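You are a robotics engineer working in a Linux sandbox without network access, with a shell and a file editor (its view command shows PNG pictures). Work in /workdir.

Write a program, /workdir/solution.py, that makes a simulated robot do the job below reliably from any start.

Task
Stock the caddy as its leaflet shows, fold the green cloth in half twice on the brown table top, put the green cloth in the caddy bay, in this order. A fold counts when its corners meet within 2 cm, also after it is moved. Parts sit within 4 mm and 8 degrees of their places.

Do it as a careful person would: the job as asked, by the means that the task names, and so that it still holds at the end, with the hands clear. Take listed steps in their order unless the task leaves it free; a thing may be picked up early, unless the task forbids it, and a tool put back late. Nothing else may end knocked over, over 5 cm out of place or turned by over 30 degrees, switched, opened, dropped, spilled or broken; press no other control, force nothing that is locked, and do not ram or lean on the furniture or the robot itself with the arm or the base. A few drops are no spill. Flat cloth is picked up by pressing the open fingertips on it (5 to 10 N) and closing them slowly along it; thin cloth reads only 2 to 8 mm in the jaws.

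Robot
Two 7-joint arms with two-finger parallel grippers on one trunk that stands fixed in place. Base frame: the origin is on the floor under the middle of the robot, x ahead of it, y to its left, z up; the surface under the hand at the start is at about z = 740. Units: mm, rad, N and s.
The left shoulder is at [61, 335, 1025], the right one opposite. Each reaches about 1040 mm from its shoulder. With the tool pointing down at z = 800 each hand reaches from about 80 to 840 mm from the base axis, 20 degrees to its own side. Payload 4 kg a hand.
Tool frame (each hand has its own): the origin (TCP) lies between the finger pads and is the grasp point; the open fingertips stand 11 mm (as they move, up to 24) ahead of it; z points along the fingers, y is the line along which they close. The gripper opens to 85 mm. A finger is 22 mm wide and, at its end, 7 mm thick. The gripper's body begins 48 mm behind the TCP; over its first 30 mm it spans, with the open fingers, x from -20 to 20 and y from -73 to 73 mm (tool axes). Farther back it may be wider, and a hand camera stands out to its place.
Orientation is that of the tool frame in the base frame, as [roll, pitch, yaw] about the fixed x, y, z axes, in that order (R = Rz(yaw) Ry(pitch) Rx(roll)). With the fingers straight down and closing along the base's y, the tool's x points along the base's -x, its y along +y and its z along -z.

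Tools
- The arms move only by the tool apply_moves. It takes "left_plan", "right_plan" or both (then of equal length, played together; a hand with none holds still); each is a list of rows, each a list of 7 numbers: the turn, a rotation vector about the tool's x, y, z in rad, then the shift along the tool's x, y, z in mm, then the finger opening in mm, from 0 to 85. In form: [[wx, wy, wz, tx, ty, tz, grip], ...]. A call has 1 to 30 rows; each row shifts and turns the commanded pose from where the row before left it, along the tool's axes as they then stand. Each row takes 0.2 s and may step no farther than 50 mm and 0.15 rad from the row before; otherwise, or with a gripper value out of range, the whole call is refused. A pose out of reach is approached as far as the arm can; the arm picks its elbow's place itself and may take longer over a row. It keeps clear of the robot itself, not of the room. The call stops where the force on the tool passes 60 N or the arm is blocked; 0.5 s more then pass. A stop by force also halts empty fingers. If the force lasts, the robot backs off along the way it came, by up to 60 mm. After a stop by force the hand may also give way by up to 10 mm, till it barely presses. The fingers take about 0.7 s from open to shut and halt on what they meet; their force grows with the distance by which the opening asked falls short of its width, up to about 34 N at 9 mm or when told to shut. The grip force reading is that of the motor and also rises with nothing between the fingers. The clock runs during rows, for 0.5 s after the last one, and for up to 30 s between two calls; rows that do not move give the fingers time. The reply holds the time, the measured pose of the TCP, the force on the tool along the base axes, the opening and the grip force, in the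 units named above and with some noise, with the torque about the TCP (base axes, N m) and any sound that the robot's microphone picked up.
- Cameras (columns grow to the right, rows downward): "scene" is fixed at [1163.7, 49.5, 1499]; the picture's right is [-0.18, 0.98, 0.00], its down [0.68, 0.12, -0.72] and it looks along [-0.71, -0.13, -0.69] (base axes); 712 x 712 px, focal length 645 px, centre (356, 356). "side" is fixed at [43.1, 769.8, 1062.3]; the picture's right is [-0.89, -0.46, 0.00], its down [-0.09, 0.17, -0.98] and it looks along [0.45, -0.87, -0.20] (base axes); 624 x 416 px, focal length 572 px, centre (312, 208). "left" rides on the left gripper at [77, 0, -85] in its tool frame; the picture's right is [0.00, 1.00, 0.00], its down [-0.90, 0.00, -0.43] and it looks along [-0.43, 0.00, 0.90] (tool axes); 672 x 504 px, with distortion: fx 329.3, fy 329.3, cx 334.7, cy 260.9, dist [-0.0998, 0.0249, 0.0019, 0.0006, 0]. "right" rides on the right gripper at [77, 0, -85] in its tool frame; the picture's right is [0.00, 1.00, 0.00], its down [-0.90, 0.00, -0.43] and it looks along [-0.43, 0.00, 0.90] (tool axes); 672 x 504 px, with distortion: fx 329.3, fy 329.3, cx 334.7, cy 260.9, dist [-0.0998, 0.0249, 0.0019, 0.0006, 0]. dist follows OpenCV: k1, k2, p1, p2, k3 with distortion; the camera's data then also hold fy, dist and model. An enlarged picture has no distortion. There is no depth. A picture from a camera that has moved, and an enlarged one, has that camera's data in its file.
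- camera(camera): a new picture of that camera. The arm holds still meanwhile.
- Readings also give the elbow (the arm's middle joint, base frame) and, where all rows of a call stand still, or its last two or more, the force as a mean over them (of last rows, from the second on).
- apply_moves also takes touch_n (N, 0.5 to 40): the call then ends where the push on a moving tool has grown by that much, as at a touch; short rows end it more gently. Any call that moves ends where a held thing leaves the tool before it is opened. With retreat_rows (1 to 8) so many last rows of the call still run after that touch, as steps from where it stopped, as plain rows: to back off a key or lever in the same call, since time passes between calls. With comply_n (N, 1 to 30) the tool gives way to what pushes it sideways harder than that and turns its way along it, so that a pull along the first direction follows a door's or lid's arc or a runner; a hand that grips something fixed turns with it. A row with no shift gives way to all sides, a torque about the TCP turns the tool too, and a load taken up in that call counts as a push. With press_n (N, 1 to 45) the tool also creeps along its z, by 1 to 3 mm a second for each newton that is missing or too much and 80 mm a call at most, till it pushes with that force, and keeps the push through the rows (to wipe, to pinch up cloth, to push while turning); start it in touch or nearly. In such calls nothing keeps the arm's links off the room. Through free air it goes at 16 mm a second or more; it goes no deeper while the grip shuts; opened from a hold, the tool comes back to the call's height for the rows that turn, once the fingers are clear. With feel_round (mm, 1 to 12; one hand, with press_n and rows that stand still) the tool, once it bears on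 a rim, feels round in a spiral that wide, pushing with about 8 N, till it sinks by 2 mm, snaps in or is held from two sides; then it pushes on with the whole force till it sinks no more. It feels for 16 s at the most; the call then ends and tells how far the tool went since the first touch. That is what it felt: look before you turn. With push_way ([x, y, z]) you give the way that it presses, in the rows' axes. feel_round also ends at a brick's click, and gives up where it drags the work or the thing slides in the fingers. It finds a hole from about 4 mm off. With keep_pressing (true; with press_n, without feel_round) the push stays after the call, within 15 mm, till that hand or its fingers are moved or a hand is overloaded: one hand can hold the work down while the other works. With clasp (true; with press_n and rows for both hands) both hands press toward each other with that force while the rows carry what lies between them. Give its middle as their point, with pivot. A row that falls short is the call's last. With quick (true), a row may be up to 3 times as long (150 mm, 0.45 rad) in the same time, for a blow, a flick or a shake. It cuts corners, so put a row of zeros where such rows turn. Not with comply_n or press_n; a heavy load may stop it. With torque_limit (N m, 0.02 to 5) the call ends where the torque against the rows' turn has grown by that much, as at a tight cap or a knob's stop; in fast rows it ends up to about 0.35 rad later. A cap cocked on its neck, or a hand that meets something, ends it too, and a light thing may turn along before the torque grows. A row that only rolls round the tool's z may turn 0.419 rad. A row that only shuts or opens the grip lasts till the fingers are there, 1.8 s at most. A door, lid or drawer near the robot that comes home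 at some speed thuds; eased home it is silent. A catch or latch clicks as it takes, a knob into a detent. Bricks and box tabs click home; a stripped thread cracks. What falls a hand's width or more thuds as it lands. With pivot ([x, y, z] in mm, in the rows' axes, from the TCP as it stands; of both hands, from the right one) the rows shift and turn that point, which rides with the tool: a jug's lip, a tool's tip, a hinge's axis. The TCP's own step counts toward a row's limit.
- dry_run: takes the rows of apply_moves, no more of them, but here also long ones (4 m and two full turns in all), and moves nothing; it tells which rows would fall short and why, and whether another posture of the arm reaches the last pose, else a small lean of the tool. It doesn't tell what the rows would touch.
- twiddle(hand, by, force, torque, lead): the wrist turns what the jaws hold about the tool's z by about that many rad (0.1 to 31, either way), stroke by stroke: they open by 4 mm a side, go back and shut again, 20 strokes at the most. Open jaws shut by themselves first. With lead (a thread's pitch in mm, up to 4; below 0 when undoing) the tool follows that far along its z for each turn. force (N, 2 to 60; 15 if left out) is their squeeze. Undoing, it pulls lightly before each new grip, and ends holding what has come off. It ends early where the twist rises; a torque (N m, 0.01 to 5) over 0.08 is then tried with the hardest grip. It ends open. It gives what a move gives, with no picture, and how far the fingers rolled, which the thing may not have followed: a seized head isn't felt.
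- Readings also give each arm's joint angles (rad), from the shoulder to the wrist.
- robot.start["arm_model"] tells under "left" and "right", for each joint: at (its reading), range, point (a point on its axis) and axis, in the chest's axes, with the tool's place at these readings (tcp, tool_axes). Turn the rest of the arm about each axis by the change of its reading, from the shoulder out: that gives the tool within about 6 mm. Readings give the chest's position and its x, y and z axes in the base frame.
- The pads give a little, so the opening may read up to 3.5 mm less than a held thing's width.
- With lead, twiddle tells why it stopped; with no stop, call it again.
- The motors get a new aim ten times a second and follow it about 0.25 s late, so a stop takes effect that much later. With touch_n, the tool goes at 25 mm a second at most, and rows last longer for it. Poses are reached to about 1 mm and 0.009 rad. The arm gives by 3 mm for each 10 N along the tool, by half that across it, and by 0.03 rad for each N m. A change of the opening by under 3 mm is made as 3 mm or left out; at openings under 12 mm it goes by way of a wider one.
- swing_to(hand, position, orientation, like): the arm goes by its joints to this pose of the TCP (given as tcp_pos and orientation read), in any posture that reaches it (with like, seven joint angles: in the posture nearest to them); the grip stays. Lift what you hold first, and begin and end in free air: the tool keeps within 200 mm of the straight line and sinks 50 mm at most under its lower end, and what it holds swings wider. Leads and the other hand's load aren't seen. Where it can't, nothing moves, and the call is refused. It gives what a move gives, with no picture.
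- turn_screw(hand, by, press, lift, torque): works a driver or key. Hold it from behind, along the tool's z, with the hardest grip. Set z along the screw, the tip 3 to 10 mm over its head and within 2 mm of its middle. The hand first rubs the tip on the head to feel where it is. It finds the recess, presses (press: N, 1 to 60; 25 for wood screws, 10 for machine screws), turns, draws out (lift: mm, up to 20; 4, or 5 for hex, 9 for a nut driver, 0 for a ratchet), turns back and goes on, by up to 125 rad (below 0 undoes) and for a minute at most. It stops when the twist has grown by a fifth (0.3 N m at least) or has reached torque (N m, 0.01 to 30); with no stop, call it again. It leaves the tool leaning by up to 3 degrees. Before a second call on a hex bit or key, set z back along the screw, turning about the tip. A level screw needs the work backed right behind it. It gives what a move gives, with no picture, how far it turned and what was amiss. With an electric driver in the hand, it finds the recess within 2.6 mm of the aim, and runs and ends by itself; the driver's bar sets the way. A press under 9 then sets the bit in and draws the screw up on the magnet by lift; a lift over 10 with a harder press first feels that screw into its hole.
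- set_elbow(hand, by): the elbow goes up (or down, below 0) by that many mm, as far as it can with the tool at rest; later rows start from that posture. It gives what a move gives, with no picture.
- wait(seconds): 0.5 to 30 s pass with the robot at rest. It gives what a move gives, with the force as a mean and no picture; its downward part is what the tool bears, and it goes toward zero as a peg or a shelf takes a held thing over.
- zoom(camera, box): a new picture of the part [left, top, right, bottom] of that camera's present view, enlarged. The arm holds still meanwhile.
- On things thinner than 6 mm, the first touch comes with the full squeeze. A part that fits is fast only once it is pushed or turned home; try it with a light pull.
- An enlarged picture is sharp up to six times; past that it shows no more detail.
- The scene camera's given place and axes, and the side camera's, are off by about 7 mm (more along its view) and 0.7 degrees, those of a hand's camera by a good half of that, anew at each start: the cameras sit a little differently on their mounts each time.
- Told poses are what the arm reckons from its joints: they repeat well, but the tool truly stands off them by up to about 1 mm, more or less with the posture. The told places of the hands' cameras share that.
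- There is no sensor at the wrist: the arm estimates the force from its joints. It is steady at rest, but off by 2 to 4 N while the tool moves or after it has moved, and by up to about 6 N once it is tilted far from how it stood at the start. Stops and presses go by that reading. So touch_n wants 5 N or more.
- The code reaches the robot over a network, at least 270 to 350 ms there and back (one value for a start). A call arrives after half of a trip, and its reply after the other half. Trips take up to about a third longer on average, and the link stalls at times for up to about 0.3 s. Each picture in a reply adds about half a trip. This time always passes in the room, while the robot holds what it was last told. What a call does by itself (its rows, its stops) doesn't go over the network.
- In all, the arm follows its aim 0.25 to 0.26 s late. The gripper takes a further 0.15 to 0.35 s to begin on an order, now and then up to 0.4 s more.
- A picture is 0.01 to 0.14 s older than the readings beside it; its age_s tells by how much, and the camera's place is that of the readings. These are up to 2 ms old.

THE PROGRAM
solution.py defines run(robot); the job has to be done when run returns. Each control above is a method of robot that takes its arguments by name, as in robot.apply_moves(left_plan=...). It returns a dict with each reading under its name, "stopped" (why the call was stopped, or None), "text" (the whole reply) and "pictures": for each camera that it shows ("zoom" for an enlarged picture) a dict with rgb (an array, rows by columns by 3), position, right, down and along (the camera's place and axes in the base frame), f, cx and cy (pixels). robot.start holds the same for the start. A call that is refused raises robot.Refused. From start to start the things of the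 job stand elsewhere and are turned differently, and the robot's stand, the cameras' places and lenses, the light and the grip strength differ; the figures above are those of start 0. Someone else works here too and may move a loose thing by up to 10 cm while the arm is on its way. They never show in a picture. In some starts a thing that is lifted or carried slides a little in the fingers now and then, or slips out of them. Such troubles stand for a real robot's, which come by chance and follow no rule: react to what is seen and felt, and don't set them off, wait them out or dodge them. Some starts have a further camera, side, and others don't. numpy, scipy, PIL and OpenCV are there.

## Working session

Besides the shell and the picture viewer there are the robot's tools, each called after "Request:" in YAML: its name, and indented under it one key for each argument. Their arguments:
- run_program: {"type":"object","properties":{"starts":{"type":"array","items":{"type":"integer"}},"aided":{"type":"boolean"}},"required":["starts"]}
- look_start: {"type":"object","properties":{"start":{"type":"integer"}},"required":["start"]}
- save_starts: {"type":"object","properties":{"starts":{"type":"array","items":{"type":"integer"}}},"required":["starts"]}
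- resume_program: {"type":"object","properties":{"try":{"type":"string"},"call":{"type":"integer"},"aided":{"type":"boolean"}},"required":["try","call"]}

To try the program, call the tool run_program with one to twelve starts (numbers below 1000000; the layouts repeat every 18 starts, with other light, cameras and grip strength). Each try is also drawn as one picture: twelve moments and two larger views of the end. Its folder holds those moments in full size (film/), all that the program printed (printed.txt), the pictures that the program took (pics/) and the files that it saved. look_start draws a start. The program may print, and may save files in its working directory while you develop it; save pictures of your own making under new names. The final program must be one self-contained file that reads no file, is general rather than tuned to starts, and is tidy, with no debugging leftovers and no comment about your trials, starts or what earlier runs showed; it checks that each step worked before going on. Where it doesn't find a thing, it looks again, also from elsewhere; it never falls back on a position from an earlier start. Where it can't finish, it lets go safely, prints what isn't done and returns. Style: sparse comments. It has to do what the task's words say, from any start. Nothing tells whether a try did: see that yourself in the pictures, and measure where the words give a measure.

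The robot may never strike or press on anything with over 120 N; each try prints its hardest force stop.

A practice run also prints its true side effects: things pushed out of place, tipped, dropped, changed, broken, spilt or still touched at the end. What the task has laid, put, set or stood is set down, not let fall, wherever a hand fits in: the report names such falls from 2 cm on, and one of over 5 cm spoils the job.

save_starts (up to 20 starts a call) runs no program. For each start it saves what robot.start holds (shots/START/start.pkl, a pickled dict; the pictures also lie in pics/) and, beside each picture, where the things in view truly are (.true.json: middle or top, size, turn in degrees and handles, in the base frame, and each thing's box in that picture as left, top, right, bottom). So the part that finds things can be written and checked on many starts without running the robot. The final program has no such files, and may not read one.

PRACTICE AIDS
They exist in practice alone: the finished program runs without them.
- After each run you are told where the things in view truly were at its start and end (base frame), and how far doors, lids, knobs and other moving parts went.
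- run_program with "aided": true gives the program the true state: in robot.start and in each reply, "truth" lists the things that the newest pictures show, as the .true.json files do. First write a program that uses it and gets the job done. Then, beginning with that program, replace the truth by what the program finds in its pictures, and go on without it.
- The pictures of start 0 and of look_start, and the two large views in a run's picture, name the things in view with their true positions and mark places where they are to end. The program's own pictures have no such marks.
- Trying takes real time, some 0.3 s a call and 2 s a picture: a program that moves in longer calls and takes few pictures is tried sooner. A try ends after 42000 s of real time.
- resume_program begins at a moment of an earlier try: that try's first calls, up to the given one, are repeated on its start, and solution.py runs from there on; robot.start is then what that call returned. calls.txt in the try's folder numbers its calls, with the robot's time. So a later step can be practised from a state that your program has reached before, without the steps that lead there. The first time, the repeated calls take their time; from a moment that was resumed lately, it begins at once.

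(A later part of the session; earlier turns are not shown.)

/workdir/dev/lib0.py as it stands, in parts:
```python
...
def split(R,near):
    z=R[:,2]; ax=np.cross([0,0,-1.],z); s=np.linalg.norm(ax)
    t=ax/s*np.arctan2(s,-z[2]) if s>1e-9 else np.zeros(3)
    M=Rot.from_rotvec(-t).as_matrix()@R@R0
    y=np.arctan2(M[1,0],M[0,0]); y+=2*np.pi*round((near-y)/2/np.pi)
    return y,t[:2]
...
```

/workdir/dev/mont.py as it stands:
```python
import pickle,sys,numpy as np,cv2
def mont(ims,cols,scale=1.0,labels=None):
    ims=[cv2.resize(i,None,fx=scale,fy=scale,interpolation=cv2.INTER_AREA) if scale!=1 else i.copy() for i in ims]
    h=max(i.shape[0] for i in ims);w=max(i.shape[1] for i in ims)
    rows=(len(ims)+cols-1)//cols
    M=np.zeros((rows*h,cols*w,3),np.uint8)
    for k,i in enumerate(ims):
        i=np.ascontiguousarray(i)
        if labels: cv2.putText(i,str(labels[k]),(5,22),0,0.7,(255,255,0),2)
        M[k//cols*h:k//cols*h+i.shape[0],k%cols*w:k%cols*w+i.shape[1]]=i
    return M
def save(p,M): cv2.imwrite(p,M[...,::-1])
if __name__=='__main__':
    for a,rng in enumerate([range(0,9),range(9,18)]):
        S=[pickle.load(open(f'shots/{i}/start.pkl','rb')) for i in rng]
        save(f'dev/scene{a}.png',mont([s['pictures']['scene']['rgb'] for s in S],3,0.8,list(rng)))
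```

Request:
run_program:
  starts: [6,12,10,0,8,7]
  aided: true

```text
start 6: the program ran to its end; ended at 94 s after 36 calls; force stops 0; side effects: none; picture: runs/007_start6/film.png
truly, at the start (base frame, mm): blue caddy middle [521.0, -358.0, 773.0], turned -84.0 degrees; filler tub middle [379.0, -185.0, 761.0], turned -3.0 degrees; roller sleeve middle [668.0, -193.0, 778.0], turned 33.0 degrees; stain bottle middle [540.0, -196.0, 773.0], turned -97.0 degrees; green cloth middle [527.0, 93.0, 741.0], its own corners [[371.0, -101.0, 741.0], [676.0, -91.0, 741.0], [672.0, 273.0, 741.0], [368.0, 263.0, 741.0]], 100% lying open; brown table top top [680.0, 175.0, 740.0], turned -90.0 degrees; caddy bay top [556.0, -354.0, 746.0], turned -84.0 degrees; white mailer right inner wall middle [490.0, 337.0, 741.0], turned to 0.0 degrees (shut 90.0, open 0.0); white mailer right wall top middle [490.0, 369.0, 741.0], turned to 0.0 degrees (shut 90.0, open 0.0)
truly, at the end (base frame, mm): blue caddy middle [521.0, -358.0, 773.0], turned -84.0 degrees; filler tub middle [379.0, -185.0, 761.0], turned -3.0 degrees; roller sleeve middle [668.0, -193.0, 778.0], turned 33.0 degrees; stain bottle middle [540.0, -196.0, 773.0], turned -97.0 degrees; green cloth middle [552.0, -350.0, 756.0], its own corners [[455.0, -290.0, 747.0], [466.0, -310.0, 747.0], [465.0, -272.0, 749.0], [469.0, -278.0, 748.0]], 25% lying open; brown table top top [680.0, 175.0, 740.0], turned -90.0 degrees; caddy bay top [556.0, -354.0, 746.0], turned -84.0 degrees; white mailer front wall middle [404.0, 520.0, 741.0], turned to 0.0 degrees (shut 90.0, open 0.0); white mailer right front ear middle [405.0, 410.0, 741.0], turned to -0.0 degrees (shut 90.0, open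 0.0); white mailer middle [490.0, 520.0, 741.0], turned -90.0 degrees; white mailer right outer wall middle [490.0, 402.0, 741.0], turned to -0.0 degrees (shut 90.0, open 0.0); white mailer right wall top middle [490.0, 369.0, 741.0], turned to 0.0 degrees (shut 90.0, open 0.0); white mailer left front ear middle [405.0, 630.0, 741.0], turned to -0.0 degrees (shut 90.0, open 0.0); white mailer right inner wall middle [490.0, 337.0, 741.0], turned to 0.0 degrees (shut 90.0, open 0.0); white mailer back wall middle [576.0, 520.0, 741.0], turned to -0.0 degrees (shut 90.0, open 0.0); white mailer left outer wall middle [490.0, 638.0, 741.0], turned to -0.0 degrees (shut 90.0, open 0.0)
truly, parts that move: white mailer right inner wall turns from 90 (shut) to 0 (open) degrees: 0 at the start, 0 to 0 on the way, 0 at the end; white mailer right wall top turns from 90 (shut) to 0 (open) degrees: 0 at the start, 0 to 0 on the way, 0 at the end; white mailer right outer wall turns from 90 (shut) to 0 (open) degrees: -0 at the start, -0 to -0 on the way, -0 at the end; white mailer right back ear turns from 90 (shut) to 0 (open) degrees: 0 at the start, 0 to 0 on the way, 0 at the end; white mailer right front ear turns from 90 (shut) to 0 (open) degrees: -0 at the start, -0 to -0 on the way, -0 at the end; white mailer right lid wing turns from 90 (shut) to 0 (open) degrees: 0 at the start, 0 to 0 on the way, 0 at the end; white mailer back wall turns from 90 (shut) to 0 (open) degrees: -0 at the start, -0 to -0 on the way, -0 at the end; white mailer front wall turns from 90 (shut) to 0 (open) degrees: 0 at the start, 0 to 0 on the way, 0 at the end

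start 12: the program ran to its end; ended at 102 s after 36 calls; force stops 0; side effects: none; picture: runs/007_start12/film.png
truly, at the start (base frame, mm): blue caddy middle [587.0, -319.0, 773.0], turned -94.0 degrees; filler tub middle [425.0, -130.0, 761.0], turned 13.0 degrees; roller sleeve middle [685.0, -116.0, 778.0], turned 152.0 degrees; stain bottle middle [605.0, -159.0, 773.0], turned -123.0 degrees; green cloth middle [539.0, 150.0, 741.0], its own corners [[426.0, -71.0, 741.0], [722.0, 0.0, 741.0], [646.0, 356.0, 741.0], [349.0, 286.0, 741.0]], 100% lying open; brown table top top [680.0, 225.0, 740.0], turned -90.0 degrees; caddy bay top [622.0, -321.0, 746.0], turned -94.0 degrees; white mailer right inner wall middle [490.0, 387.0, 741.0], turned to 0.0 degrees (shut 90.0, open 0.0); white mailer right wall top middle [490.0, 419.0, 741.0], turned to 0.0 degrees (shut 90.0, open 0.0); leaflet middle [903.0, -122.0, 873.0], turned -94.0 degrees
truly, at the end (base frame, mm): blue caddy middle [587.0, -319.0, 773.0], turned -94.0 degrees; filler tub middle [425.0, -130.0, 761.0], turned 13.0 degrees; roller sleeve middle [685.0, -116.0, 778.0], turned 152.0 degrees; stain bottle middle [605.0, -159.0, 773.0], turned -123.0 degrees; green cloth middle [630.0, -307.0, 756.0], its own corners [[578.0, -228.0, 747.0], [631.0, -268.0, 747.0], [538.0, -222.0, 750.0], [540.0, -244.0, 747.0]], 26% lying open; brown table top top [680.0, 225.0, 740.0], turned -90.0 degrees; caddy bay top [622.0, -321.0, 746.0], turned -94.0 degrees; white mailer right front ear middle [405.0, 460.0, 741.0], turned to -0.0 degrees (shut 90.0, open 0.0); white mailer front wall middle [404.0, 570.0, 741.0], turned to 0.0 degrees (shut 90.0, open 0.0); white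 mailer right outer wall middle [490.0, 452.0, 741.0], turned to -0.0 degrees (shut 90.0, open 0.0); white mailer right wall top middle [490.0, 419.0, 741.0], turned to 0.0 degrees (shut 90.0, open 0.0); white mailer middle [490.0, 570.0, 741.0], turned -90.0 degrees; white mailer right inner wall middle [490.0, 387.0, 741.0], turned to 0.0 degrees (shut 90.0, open 0.0); white mailer right back ear middle [574.0, 460.0, 741.0], turned to 0.0 degrees (shut 90.0, open 0.0); white mailer back wall middle [576.0, 570.0, 741.0], turned to -0.0 degrees (shut 90.0, open 0.0); white mailer left front ear middle [405.0, 680.0, 741.0], turned to -0.0 degrees (shut 90.0, open 0.0)
truly, parts that move: white mailer right inner wall turns from 90 (shut) to 0 (open) degrees: 0 at the start, 0 to 0 on the way, 0 at the end; white mailer right wall top turns from 90 (shut) to 0 (open) degrees: 0 at the start, 0 to 0 on the way, 0 at the end; white mailer right outer wall turns from 90 (shut) to 0 (open) degrees: -0 at the start, -0 to -0 on the way, -0 at the end; white mailer right back ear turns from 90 (shut) to 0 (open) degrees: 0 at the start, 0 to 0 on the way, 0 at the end; white mailer right front ear turns from 90 (shut) to 0 (open) degrees: -0 at the start, -0 to -0 on the way, -0 at the end; white mailer right lid wing turns from 90 (shut) to 0 (open) degrees: 0 at the start, 0 to 0 on the way, 0 at the end; white mailer back wall turns from 90 (shut) to 0 (open) degrees: -0 at the start, -0 to -0 on the way, -0 at the end; white mailer front wall turns from 90 (shut) to 0 (open) degrees: 0 at the start, 0 to 0 on the way, 0 at the end

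start 10: the program ran to its end; ended at 95 s after 36 calls; force stops 0; side effects: none; picture: runs/007_start10/film.png
truly, at the start (base frame, mm): blue caddy middle [553.0, -318.0, 773.0], turned -89.0 degrees; filler tub middle [372.0, -129.0, 761.0], turned 5.0 degrees; roller sleeve middle [582.0, -113.0, 778.0], turned -75.0 degrees; stain bottle middle [433.0, -138.0, 773.0], turned -106.0 degrees; green cloth middle [544.0, 156.0, 741.0], its own corners [[371.0, -24.0, 741.0], [676.0, -41.0, 741.0], [705.0, 323.0, 741.0], [400.0, 340.0, 741.0]], 100% lying open; brown table top top [680.0, 225.0, 740.0], turned -90.0 degrees; caddy bay top [588.0, -318.0, 746.0], turned -89.0 degrees
truly, at the end (base frame, mm): blue caddy middle [553.0, -318.0, 773.0], turned -89.0 degrees; filler tub middle [372.0, -129.0, 761.0], turned 5.0 degrees; roller sleeve middle [582.0, -113.0, 778.0], turned -75.0 degrees; stain bottle middle [433.0, -138.0, 773.0], turned -106.0 degrees; green cloth middle [567.0, -328.0, 754.0], its own corners [[490.0, -256.0, 747.0], [483.0, -261.0, 749.0], [475.0, -270.0, 760.0], [479.0, -295.0, 758.0]], 26% lying open; brown table top top [680.0, 225.0, 740.0], turned -90.0 degrees; caddy bay top [588.0, -318.0, 746.0], turned -89.0 degrees; white mailer right front ear middle [405.0, 460.0, 741.0], turned to -0.0 degrees (shut 90.0, open 0.0); white mailer front wall middle [404.0, 570.0, 741.0], turned to 0.0 degrees (shut 90.0, open 0.0); white mailer right outer wall middle [490.0, 452.0, 741.0], turned to -0.0 degrees (shut 90.0, open 0.0); white mailer right wall top middle [490.0, 419.0, 741.0], turned to 0.0 degrees (shut 90.0, open 0.0); white mailer middle [490.0, 570.0, 741.0], turned -90.0 degrees;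 white mailer right inner wall middle [490.0, 387.0, 741.0], turned to 0.0 degrees (shut 90.0, open 0.0); white mailer right back ear middle [574.0, 460.0, 741.0], turned to 0.0 degrees (shut 90.0, open 0.0); white mailer back wall middle [576.0, 570.0, 741.0], turned to -0.0 degrees (shut 90.0, open 0.0); white mailer left front ear middle [405.0, 680.0, 741.0], turned to -0.0 degrees (shut 90.0, open 0.0)
truly, parts that move: white mailer right inner wall turns from 90 (shut) to 0 (open) degrees: 0 at the start, 0 to 0 on the way, 0 at the end; white mailer right wall top turns from 90 (shut) to 0 (open) degrees: 0 at the start, 0 to 0 on the way, 0 at the end; white mailer right back ear turns from 90 (shut) to 0 (open) degrees: 0 at the start, 0 to 0 on the way, 0 at the end; white mailer right outer wall turns from 90 (shut) to 0 (open) degrees: -0 at the start, -0 to -0 on the way, -0 at the end; white mailer right lid wing turns from 90 (shut) to 0 (open) degrees: 0 at the start, 0 to 0 on the way, 0 at the end; white mailer right front ear turns from 90 (shut) to 0 (open) degrees: -0 at the start, -0 to -0 on the way, -0 at the end; white mailer back wall turns from 90 (shut) to 0 (open) degrees: -0 at the start, -0 to -0 on the way, -0 at the end; white mailer lid turns from 90 (shut) to 0 (open) degrees: -0 at the start, -0 to -0 on the way, -0 at the end

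start 0: the program ran to its end; ended at 92 s after 36 calls; force stops 0; side effects: none; picture: runs/007_start0/film.png
truly, at the start (base frame, mm): blue caddy middle [570.0, -308.0, 773.0], turned -90.0 degrees; filler tub middle [717.0, -26.0, 761.0], turned 116.0 degrees; roller sleeve middle [703.0, -115.0, 778.0], turned -26.0 degrees; stain bottle middle [401.0, -156.0, 773.0], turned 150.0 degrees; green cloth middle [547.0, 122.0, 741.0], its own corners [[386.0, -67.0, 741.0], [691.0, -67.0, 741.0], [699.0, 298.0, 741.0], [394.0, 298.0, 741.0]], 100% lying open; brown table top top [680.0, 225.0, 740.0], turned -90.0 degrees; caddy bay top [605.0, -308.0, 746.0], turned -90.0 degrees; white mailer right inner wall middle [490.0, 387.0, 741.0], turned to 0.0 degrees (shut 90.0, open 0.0); white mailer right wall top middle [490.0, 419.0, 741.0], turned to 0.0 degrees (shut 90.0, open 0.0); white mailer right outer wall middle [490.0, 452.0, 741.0], turned to -0.0 degrees (shut 90.0, open 0.0); white mailer right front ear middle [405.0, 460.0, 741.0], turned to -0.0 degrees (shut 90.0, open 0.0)
truly, at the end (base frame, mm): blue caddy middle [570.0, -308.0, 773.0], turned -90.0 degrees; filler tub middle [717.0, -26.0, 761.0], turned 116.0 degrees; roller sleeve middle [703.0, -115.0, 778.0], turned -26.0 degrees; stain bottle middle [401.0, -156.0, 773.0], turned 150.0 degrees; green cloth middle [573.0, -321.0, 766.0], its own corners [[496.0, -264.0, 754.0], [574.0, -251.0, 747.0], [526.0, -271.0, 747.0], [492.0, -272.0, 747.0]], 20% lying open; brown table top top [680.0, 225.0, 740.0], turned -90.0 degrees; caddy bay top [605.0, -308.0, 746.0], turned -90.0 degrees; white mailer right front ear middle [405.0, 460.0, 741.0], turned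 to -0.0 degrees (shut 90.0, open 0.0); white mailer front wall middle [404.0, 570.0, 741.0], turned to 0.0 degrees (shut 90.0, open 0.0); white mailer right outer wall middle [490.0, 452.0, 741.0], turned to -0.0 degrees (shut 90.0, open 0.0); white mailer right wall top middle [490.0, 419.0, 741.0], turned to 0.0 degrees (shut 90.0, open 0.0); white mailer middle [490.0, 570.0, 741.0], turned -90.0 degrees; white mailer right inner wall middle [490.0, 387.0, 741.0], turned to 0.0 degrees (shut 90.0, open 0.0); white mailer right back ear middle [574.0, 460.0, 741.0], turned to 0.0 degrees (shut 90.0, open 0.0); white mailer back wall middle [576.0, 570.0, 741.0], turned to -0.0 degrees (shut 90.0, open 0.0); leaflet middle [870.0, -93.0, 873.0], turned -91.0 degrees
truly, parts that move: white mailer right inner wall turns from 90 (shut) to 0 (open) degrees: 0 at the start, 0 to 0 on the way, 0 at the end; white mailer right wall top turns from 90 (shut) to 0 (open) degrees: 0 at the start, 0 to 0 on the way, 0 at the end; white mailer right outer wall turns from 90 (shut) to 0 (open) degrees: -0 at the start, -0 to -0 on the way, -0 at the end; white mailer right front ear turns from 90 (shut) to 0 (open) degrees: -0 at the start, -0 to -0 on the way, -0 at the end; white mailer right back ear turns from 90 (shut) to 0 (open) degrees: 0 at the start, 0 to 0 on the way, 0 at the end; white mailer right lid wing turns from 90 (shut) to 0 (open) degrees: 0 at the start, 0 to 0 on the way, 0 at the end; white mailer back wall turns from 90 (shut) to 0 (open) degrees: -0 at the start, -0 to -0 on the way, -0 at the end; white mailer lid turns from 90 (shut) to 0 (open) degrees: -0 at the start, -0 to -0 on the way, -0 at the end

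start 8: the program ran to its end; ended at 90 s after 36 calls; force stops 0; side effects: none; picture: runs/007_start8/film.png
truly, at the start (base frame, mm): blue caddy middle [556.0, -333.0, 773.0], turned -90.0 degrees; filler tub middle [455.0, -171.0, 761.0], turned -71.0 degrees; roller sleeve middle [569.0, -161.0, 778.0], turned -18.0 degrees; stain bottle middle [690.0, -115.0, 773.0], turned -45.0 degrees; green cloth middle [534.0, 130.0, 741.0], its own corners [[397.0, -77.0, 741.0], [700.0, -40.0, 741.0], [664.0, 323.0, 741.0], [361.0, 286.0, 741.0]], 100% lying open; brown table top top [680.0, 225.0, 740.0], turned -90.0 degrees; caddy bay top [591.0, -334.0, 746.0], turned -90.0 degrees; white mailer right inner wall middle [490.0, 387.0, 741.0], turned to 0.0 degrees (shut 90.0, open 0.0)
truly, at the end (base frame, mm): blue caddy middle [556.0, -333.0, 773.0], turned -90.0 degrees; filler tub middle [455.0, -171.0, 761.0], turned -71.0 degrees; roller sleeve middle [569.0, -161.0, 778.0], turned -18.0 degrees; stain bottle middle [690.0, -115.0, 773.0], turned -45.0 degrees; green cloth middle [589.0, -333.0, 755.0], its own corners [[535.0, -261.0, 747.0], [532.0, -271.0, 749.0], [493.0, -266.0, 749.0], [495.0, -272.0, 748.0]], 26% lying open; brown table top top [680.0, 225.0, 740.0], turned -90.0 degrees; caddy bay top [591.0, -334.0, 746.0], turned -90.0 degrees; white mailer right front ear middle [405.0, 460.0, 741.0], turned to -0.0 degrees (shut 90.0, open 0.0); white mailer front wall middle [404.0, 570.0, 741.0], turned to 0.0 degrees (shut 90.0, open 0.0); white mailer right outer wall middle [490.0, 452.0, 741.0], turned to -0.0 degrees (shut 90.0, open 0.0); white mailer right wall top middle [490.0, 419.0, 741.0], turned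 to 0.0 degrees (shut 90.0, open 0.0); white mailer middle [490.0, 570.0, 741.0], turned -90.0 degrees; white mailer right inner wall middle [490.0, 387.0, 741.0], turned to 0.0 degrees (shut 90.0, open 0.0); white mailer right back ear middle [575.0, 460.0, 741.0], turned to 0.0 degrees (shut 90.0, open 0.0); white mailer back wall middle [576.0, 570.0, 741.0], turned to -0.0 degrees (shut 90.0, open 0.0); white mailer left front ear middle [405.0, 680.0, 741.0], turned to -0.0 degrees (shut 90.0, open 0.0)
truly, parts that move: white mailer right inner wall turns from 90 (shut) to 0 (open) degrees: 0 at the start, 0 to 0 on the way, 0 at the end; white mailer right wall top turns from 90 (shut) to 0 (open) degrees: 0 at the start, 0 to 0 on the way, 0 at the end; white mailer right outer wall turns from 90 (shut) to 0 (open) degrees: -0 at the start, -0 to -0 on the way, -0 at the end; white mailer right back ear turns from 90 (shut) to 0 (open) degrees: 0 at the start, 0 to 0 on the way, 0 at the end; white mailer right front ear turns from 90 (shut) to 0 (open) degrees: -0 at the start, -0 to -0 on the way, -0 at the end; white mailer right lid wing turns from 90 (shut) to 0 (open) degrees: 0 at the start, 0 to 0 on the way, 0 at the end; white mailer back wall turns from 90 (shut) to 0 (open) degrees: -0 at the start, -0 to -0 on the way, -0 at the end; white mailer front wall turns from 90 (shut) to 0 (open) degrees: 0 at the start, 0 to 0 on the way, 0 at the end

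start 7: the program ran to its end; ended at 96 s after 36 calls; force stops 0; side effects: none; picture: runs/007_start7/film.png
truly, at the start (base frame, mm): blue caddy middle [538.0, -224.0, 773.0], turned -89.0 degrees; filler tub middle [614.0, -35.0, 761.0], turned -85.0 degrees; roller sleeve middle [734.0, -25.0, 778.0], turned 23.0 degrees; stain bottle middle [514.0, -86.0, 773.0], turned -84.0 degrees; green cloth middle [544.0, 197.0, 741.0], its own corners [[389.0, 3.0, 741.0], [694.0, 13.0, 741.0], [690.0, 377.0, 741.0], [386.0, 368.0, 741.0]], 100% lying open; brown table top top [680.0, 325.0, 740.0], turned -90.0 degrees; caddy bay top [573.0, -223.0, 746.0], turned -89.0 degrees; white mailer right inner wall middle [490.0, 487.0, 741.0], turned to 0.0 degrees (shut 90.0, open 0.0); white mailer right wall top middle [490.0, 519.0, 741.0], turned to 0.0 degrees (shut 90.0, open 0.0); white mailer right outer wall middle [490.0, 552.0, 741.0], turned to -0.0 degrees (shut 90.0, open 0.0); leaflet middle [873.0, 107.0, 873.0], turned -91.0 degrees; white mailer right back ear middle [574.0, 560.0, 741.0], turned to 0.0 degrees (shut 90.0, open 0.0); white mailer right front ear middle [405.0, 560.0, 741.0], turned to -0.0 degrees (shut 90.0, open 0.0)
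truly, at the end (base frame, mm): blue caddy middle [538.0, -224.0, 773.0], turned -89.0 degrees; filler tub middle [614.0, -35.0, 761.0], turned -85.0 degrees; roller sleeve middle [734.0, -25.0, 778.0], turned 23.0 degrees; stain bottle middle [514.0, -86.0, 773.0], turned -84.0 degrees; green cloth middle [556.0, -223.0, 754.0], its own corners [[461.0, -140.0, 747.0], [480.0, -152.0, 747.0], [469.0, -155.0, 751.0], [474.0, -155.0, 750.0]], 25% lying open; brown table top top [680.0, 325.0, 740.0], turned -90.0 degrees; caddy bay top [573.0, -223.0, 746.0], turned -89.0 degrees; white mailer right front ear middle [405.0, 560.0, 741.0], turned to -0.0 degrees (shut 90.0, open 0.0); white mailer right inner wall middle [490.0, 487.0, 741.0], turned to 0.0 degrees (shut 90.0, open 0.0); white mailer right wall top middle [490.0, 519.0, 741.0], turned to 0.0 degrees (shut 90.0, open 0.0); white mailer right outer wall middle [490.0, 552.0, 741.0], turned to -0.0 degrees (shut 90.0, open 0.0); white mailer front wall middle [404.0, 670.0, 741.0], turned to 0.0 degrees (shut 90.0, open 0.0); white mailer right back ear middle [574.0, 560.0, 741.0], turned to 0.0 degrees (shut 90.0, open 0.0); white mailer middle [490.0, 670.0, 741.0], turned -90.0 degrees; white mailer back wall middle [576.0, 670.0, 741.0], turned to -0.0 degrees (shut 90.0, open 0.0); white mailer right lid wing middle [661.0, 572.0, 741.0], turned to 0.0 degrees (shut 90.0, open 0.0)
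truly, parts that move: white mailer right inner wall turns from 90 (shut) to 0 (open) degrees: 0 at the start, 0 to 0 on the way, 0 at the end; white mailer right wall top turns from 90 (shut) to 0 (open) degrees: 0 at the start, 0 to 0 on the way, 0 at the end; white mailer right outer wall turns from 90 (shut) to 0 (open) degrees: -0 at the start, -0 to -0 on the way, -0 at the end; white mailer right back ear turns from 90 (shut) to 0 (open) degrees: 0 at the start, 0 to 0 on the way, 0 at the end; white mailer right front ear turns from 90 (shut) to 0 (open) degrees: -0 at the start, -0 to -0 on the way, -0 at the end; white mailer right lid wing turns from 90 (shut) to 0 (open) degrees: 0 at the start, 0 to 0 on the way, 0 at the end; white mailer back wall turns from 90 (shut) to 0 (open) degrees: -0 at the start, -0 to -0 on the way, -0 at the end; white mailer front wall turns from 90 (shut) to 0 (open) degrees: 0 at the start, 0 to 0 on the way, 0 at the end
```

```bash
cd /workdir; for r in runs/007*; do echo $r; grep -v "^left_\|^right_\|^chest\|^wall\|^swing" $r/log.txt | cut -c1-220 | sed 's/\.0,/,/g'; done
```

```text
runs/007_start0
VAR 60 7 60 40 1
pinch [np.float64(762.9), np.float64(763.6)] left t 32.9 [546.5 261.2 765.3] F [-0.4, -1.5, 6.9] w 1.9 34.1
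pinch [np.float64(762.9), np.float64(763.6)] right t 32.9 [540.9 -31.4 766.1] F [0.7, -1.2, 6.5] w 2.7 6.1
  off left [-1.   0.6 -3.9] 
  off right [-0.7  0.2 -3.9] 
fold1 [[548, -73, 741], [550, -62, 742], [554, 300, 744], [554, 293, 743]] [ 11   7 366 362 373 355] 757.0 0.54 t 43.6 wall 358
pinch [np.float64(760.7)] right t 55.7 [481.3 118.2 766.6] F [0.4, -1.1, 7.5] w 8.7 30.8
  off right [-0.4 -1.2 -7.6] 
lifted [[469, 7, 741], [516, 70, 741], [549, 107, 741], [528, 201, 743]] [ 79  96 203  50 128 132] 922.0 0.2 t 58.4 wall 488
laid right t 62.9 [478.  -15.5 768.7] F [2.1, 0, -0.7] w 8.0 28.0
fold2 [[445, 25, 741], [518, 86, 741], [563, 138, 741], [494, 202, 743]] [ 95  94 184  69 163 118] 776.0 0.29 t 66.7 wall 583
crease -10.038857200575968 len 216.1891855476365 wid 188.84197214420465
pinch [np.float64(761.7)] right t 74.1 [480.   17.9 768.1] F [3.1, -3.7, 7.0] w 8.0 29.7
regrasp [[445, 27, 741], [518, 86, 741], [564, 139, 741], [494, 202, 743]] [ 94  94 182  70 163 118] 776.0 0.27 t 74.1 wall 666
  off right [-2.1  0.8 -5.2] 
lifted [[450, 31, 741], [539, 88, 789], [544, 130, 799], [478, 157, 741]] [116  92 129  43 148 104] 967.0 0.15 t 77.4 wall 717
  off right [ 0.2 -0.8  3.3] 
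laid right t 86.2 [ 652.2 -308.8  778.3] F [-1.7, -1.7, 4.8] w 2.3 10.9
  off right [-0.9 -1.9 -3.9] 
bay [[496, -264, 754], [574, -251, 747], [526, -271, 747], [492, -272, 747]] [79 34 11 52 32 85] 804.0 0.2 t 90.7 wall 906
{'name': 'caddy bay', 'top': [605, -308, 746.0], 'size': [188, 243.0], 'yaw': -90.0}
runs/007_start10
VAR 70 10 60 60 1
pinch [np.float64(762.6), np.float64(762.9)] left t 31.6 [551.6 295.  765.1] F [0.2, 1.3, 6.9] w 2.0 27.1
pinch [np.float64(762.6), np.float64(762.9)] right t 31.6 [527.4   4.  765.5] F [0.7, 1.6, 6.3] w 2.8 4.5
  off left [-0.   0.5 -3.5] 
  off right [-1.8 -1.2 -5.7] 
fold1 [[551, -38, 741], [552, -28, 742], [552, 336, 743], [552, 328, 743]] [ 10   8 366 364 374 356] 757.0 0.54 t 41.7 wall 341
pinch [np.float64(757.7)] right t 58.7 [482.  151.5 765.8] F [1.2, 0, 9.2] w 5.2 5.5
  off right [-1.  -0.8 -6.5] 
lifted [[530, 111, 741], [532, 128, 745], [543, 183, 741], [542, 175, 741]] [18  8 65 56 73 48] 922.0 0.12 t 61.5 wall 552
laid right t 66.0 [481.1  23.2 770.4] F [1.7, 0.5, 4.8] w 3.6 27.0
fold2 [[543, 144, 741], [537, 168, 743], [542, 184, 743], [538, 181, 742]] [25  5 37 17 40 13] 775.0 0.27 t 69.5 wall 661
crease -21.066922917891887 len 175.92447951159502 wid 173.16412869847687
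pinch [np.float64(761.8)] right t 77.2 [482.   64.3 767.6] F [2.1, -3.1, 6.4] w 7.6 24.3
regrasp [[538, 159, 741], [530, 181, 743], [534, 200, 741], [532, 196, 741]] [23  4 37 20 41 15] 781.0 0.22 t 77.2 wall 767
  off right [-1.2  0.7 -4.2] 
lifted [[539, 169, 759], [539, 152, 782], [534, 187, 798], [519, 181, 794]] [29 17 42 39 43 37] 963.0 0.09 t 80.5 wall 820
laid right t 89.0 [ 615.5 -317.6  776. ] F [-0.9, -0.4, 3.9] w 4.8 16.5
bay [[490, -256, 747], [483, -261, 749], [475, -270, 760], [479, -295, 758]] [ 9 25 42 16 24 35] 787.0 0.26 t 93.4 wall 1011
{'name': 'caddy bay', 'top': [588, -318, 746.0], 'size': [188, 243.0], 'yaw': -89.0}
runs/007_start12
VAR 85 9 50 30 0
pinch [np.float64(762.5), np.float64(763.0)] left t 30.4 [506.5 286.4 765.1] F [-1.1, -2.6, 6.7] w 2.4 7.1
pinch [np.float64(762.5), np.float64(763.0)] right t 30.4 [567.1   0.8 765.5] F [-1, 0.2, 7.7] w 2.8 4.9
  off left [-0.3  0.3 -4.1] 
  off right [ 0.5 -0.7 -5.7] 
fold1 [[550, -37, 741], [551, -31, 743], [546, 333, 741], [496, 303, 753]] [  6  60 344 364 370 339] 763.0 0.52 t 41.0 wall 339
pinch [np.float64(752.2)] right t 59.1 [465.1 138.3 766.2] F [0.1, 1.8, 9.3] w 4.8 11.3
  off right [-0.5 -1.4 -6.5] 
lifted [[539, 102, 761], [538, 100, 770], [526, 204, 741], [500, 176, 741]] [  9  38  86 109 105  90] 923.0 0.13 t 61.8 wall 564
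laid right t 66.3 [474.2  17.6 769.2] F [0, 2.2, 0.7] w 4.8 11.2
fold2 [[537, 144, 741], [504, 100, 741], [523, 197, 741], [498, 182, 741]] [55 29 54 99 55 82] 779.0 0.27 t 70.1 wall 696
crease -24.144045853064704 len 187.5245068963539 wid 171.0083143147287
pinch [np.float64(764.5)] right t 84.0 [474.5  11.1 768.9] F [-2, 3.7, 7.2] w 6.0 15.6
regrasp [[548, 128, 741], [512, 84, 741], [537, 175, 741], [510, 166, 742]] [57 28 54 94 48 82] 779.0 0.26 t 84.0 wall 906
  off right [ 0.7 -0.1 -6.3] 
lifted [[540, 84, 844], [529, 95, 867], [546, 186, 826], [539, 141, 820]] [ 28  46  62 101 104  67] 996.0 0.09 t 87.6 wall 969
  off right [ 0.2 -0.7  3.3] 
laid right t 95.8 [ 679.1 -325.   778.3] F [-1.8, 0.2, 4.8] w 4.0 42.9
  off right [-0.6  0.1 -5.7] 
bay [[578, -228, 747], [631, -268, 747], [538, -222, 750], [540, -244, 747]] [ 66  22  41 104  41  94] 790.0 0.26 t 100.8 wall 1191
{'name': 'caddy bay', 'top': [622, -321, 746.0], 'size': [188, 243.0], 'yaw': -94.0}
runs/007_start6
VAR 70 7 50 30 1
pinch [np.float64(762.8), np.float64(762.9)] left t 27.4 [522.5 232.  765.4] F [-1.1, -1.5, 7.1] w 1.9 39.7
pinch [np.float64(762.8), np.float64(762.9)] right t 27.4 [523.2 -60.  765. ] F [0.7, 0.6, 6.7] w 2.8 6.5
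  off left [-1.4 -0.1 -4.3] 
  off right [-0.8 -0.4 -4.1] 
fold1 [[550, -102, 741], [551, -91, 742], [551, 272, 743], [552, 264, 743]] [ 11   8 366 363 374 355] 757.0 0.54 t 38.5 wall 352
pinch [np.float64(757.3)] right t 56.5 [480.2  87.5 765.7] F [1.1, -1, 6.8] w 3.7 13.8
  off right [-0.1 -0.3 -5.2] 
lifted [[557, 52, 742], [553, 51, 761], [545, 135, 755], [548, 125, 760]] [19 12 76 85 85 74] 926.0 0.09 t 59.3 wall 612
laid right t 63.8 [478.5 -41.1 768.6] F [0.4, -2, 2.1] w 3.7 13.4
fold2 [[560, 113, 741], [557, 87, 741], [574, 106, 745], [568, 99, 744]] [26  9 16 26 16 17] 780.0 0.27 t 68.2 wall 747
crease -18.01188926559268 len 171.84933847055635 wid 165.74282879604908
pinch [np.float64(766.1)] right t 76.4 [490.2 -25.7 767.1] F [1.2, -3, 7.5] w 4.3 39.9
regrasp [[560, 115, 741], [558, 88, 741], [573, 107, 746], [568, 100, 745]] [27  9 17 25 16 16] 780.0 0.25 t 76.4 wall 837
  off right [ 0.1  0.6 -3.3] 
lifted [[556, 67, 807], [539, 74, 812], [570, 136, 843], [569, 123, 839]] [19 14 66 76 79 63] 994.0 0.08 t 80.0 wall 884
laid right t 88.8 [ 613.1 -346.7  776.2] F [0.5, 1.7, 3.5] w 3.7 40.2
bay [[455, -290, 747], [466, -310, 747], [465, -272, 749], [469, -278, 748]] [23  7 18 38 21 32] 787.0 0.25 t 92.6 wall 1096
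{'name': 'caddy bay', 'top': [556, -354, 746.0], 'size': [188, 243.0], 'yaw': -84.0}
runs/007_start7
VAR 70 5 70 70 0
pinch [np.float64(763.2), np.float64(762.9)] left t 32.5 [539.6 337.2 765.6] F [0, -0.6, 6.3] w 2.4 3.0
pinch [np.float64(763.2), np.float64(762.9)] right t 32.5 [542.5  43.8 765.2] F [-1.7, -0.4, 7.3] w 2.8 7.4
  off left [-1.7  0.5 -3.5] 
  off right [ 0.  -0.7 -4.1] 
fold1 [[552, 4, 741], [553, 14, 742], [550, 377, 741], [552, 369, 741]] [ 10   8 365 363 373 355] 757.0 0.54 t 42.6 wall 342
pinch [np.float64(757.9)] right t 58.7 [481.1 193.1 766. ] F [-1.7, 0, 5.0] w 3.6 7.7
  off right [-0.2 -1.5 -4.1] 
lifted [[567, 161, 745], [549, 153, 760], [547, 239, 754], [555, 222, 759]] [25 19 64 86 81 69] 924.0 0.1 t 61.6 wall 550
laid right t 66.5 [480.2  63.3 769.4] F [-0.3, 1.6, 1.0] w 4.0 8.9
fold2 [[580, 215, 741], [565, 195, 741], [567, 215, 745], [565, 207, 744]] [25  8 17 20 14 12] 783.0 0.27 t 70.5 wall 690
crease -23.00095866629249 len 178.2013751308102 wid 176.58349891066575
pinch [np.float64(758.7)] right t 78.5 [484.5  76.7 767.4] F [0.1, 0.6, 6.9] w 7.6 26.2
regrasp [[573, 203, 741], [561, 183, 741], [557, 200, 745], [558, 193, 744]] [23  7 18 18 17 11] 782.0 0.23 t 78.5 wall 807
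  off right [-0.8 -1.  -5.5] 
lifted [[570, 142, 793], [556, 150, 809], [555, 163, 805], [560, 162, 810]] [23  7 28 14 28 13] 960.0 0.08 t 82.1 wall 857
laid right t 90.7 [ 590.6 -223.7  775.3] F [-1, -0.7, 1.4] w 6.0 21.4
bay [[461, -140, 747], [480, -152, 747], [469, -155, 751], [474, -155, 750]] [22  5 20 12 17  7] 784.0 0.25 t 94.3 wall 1063
{'name': 'caddy bay', 'top': [573, -223, 746.0], 'size': [188, 243.0], 'yaw': -89.0}
runs/007_start8
VAR 85 7 40 22 1
pinch [np.float64(762.3), np.float64(763.3)] left t 27.7 [517.1 269.2 764.9] F [-1.6, -0.9, 7.0] w 2.0 32.5
pinch [np.float64(762.3), np.float64(763.3)] right t 27.7 [546.4 -22.2 765.7] F [-0.9, 1.1, 6.3] w 2.9 4.4
  off left [-0.7  0.1 -4.2] 
  off right [-0.3 -0.5 -3.9] 
fold1 [[550, -66, 741], [551, -55, 742], [552, 308, 745], [554, 300, 743]] [ 11   8 366 363 374 355] 757.0 0.54 t 38.0 wall 339
pinch [np.float64(752.9)] right t 51.3 [481.4 125.7 766.3] F [-0.7, 1.1, 7.0] w 5.6 25.3
  off right [-0.5 -0.9 -5.4] 
lifted [[528, 65, 741], [535, 79, 755], [539, 135, 742], [541, 122, 742]] [21 13 58 58 71 45] 927.0 0.1 t 54.2 wall 488
laid right t 58.9 [479.1   2.5 770.3] F [-0.5, 0.7, 1.6] w 3.2 32.7
fold2 [[546, 116, 741], [532, 120, 746], [538, 161, 744], [537, 156, 746]] [15  5 41 41 46 36] 772.0 0.27 t 62.8 wall 625
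crease -33.19490908123598 len 173.28217788511265 wid 162.54790917119345
pinch [np.float64(766.8)] right t 70.1 [471.1  -3.  769.5] F [0.1, -3.4, 7.0] w 6.8 13.3
regrasp [[547, 115, 741], [533, 125, 746], [538, 165, 741], [537, 160, 741]] [18  5 46 41 51 36] 774.0 0.26 t 70.1 wall 711
  off right [-0.4  1.  -4.6] 
lifted [[538, 93, 784], [536, 96, 810], [548, 130, 807], [543, 120, 802]] [26 12 33 36 45 26] 985.0 0.08 t 74.0 wall 772
  off right [0.6 2.3 4.1] 
laid right t 83.6 [ 656.6 -333.6  779.1] F [-3.6, 1.1, 7.6] w 2.9 33.0
  off right [-1.4 -1.2 -4.1] 
bay [[535, -261, 747], [532, -271, 749], [493, -266, 749], [495, -272, 748]] [11  6 41 39 42 37] 777.0 0.26 t 88.4 wall 969
{'name': 'caddy bay', 'top': [591, -334, 746.0], 'size': [188, 243.0], 'yaw': -90.0}
```

```bash
cd /workdir; cat > dev/pm2.py <<'E'
import sys,glob,os
sys.path.insert(0,os.path.dirname(__file__))
from mont import *
# pm2.py runprefix scale idx,idx,... [starts]: one row per run
idx=[int(x) for x in sys.argv[3].split(',')]
runs=sorted(glob.glob(f'runs/{sys.argv[1]}*'))
if len(sys.argv)>4: runs=[r for r in runs if r.split('start')[1] in sys.argv[4].split(',')]
I=[];L=[]
for run in runs:
    F=[f for f in sorted(glob.glob(run+'/pics/*.png')) if '/000_' not in f]
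    for i in idx:
        if -len(F)<=i<len(F):
            im=cv2.imread(F[i])[...,::-1]; im=cv2.resize(im,None,fx=504/im.shape[0],fy=504/im.shape[0],interpolation=cv2.INTER_AREA)[:,:672]
            if im.shape[1]>560: k=(im.shape[1]-560)//2; im=im[:,k:k+560]
            I.append(im); L.append(run.split('start')[1]+':'+os.path.basename(F[i])[:5])
        else: I.append(np.zeros((10,10,3),np.uint8)); L.append('')
save('dev/a.png',mont(I,len(idx),float(sys.argv[2]),L))
E
python3 dev/pm2.py 007 0.52 0,1,2,3,5,6,7
```

```text
(no output)
```

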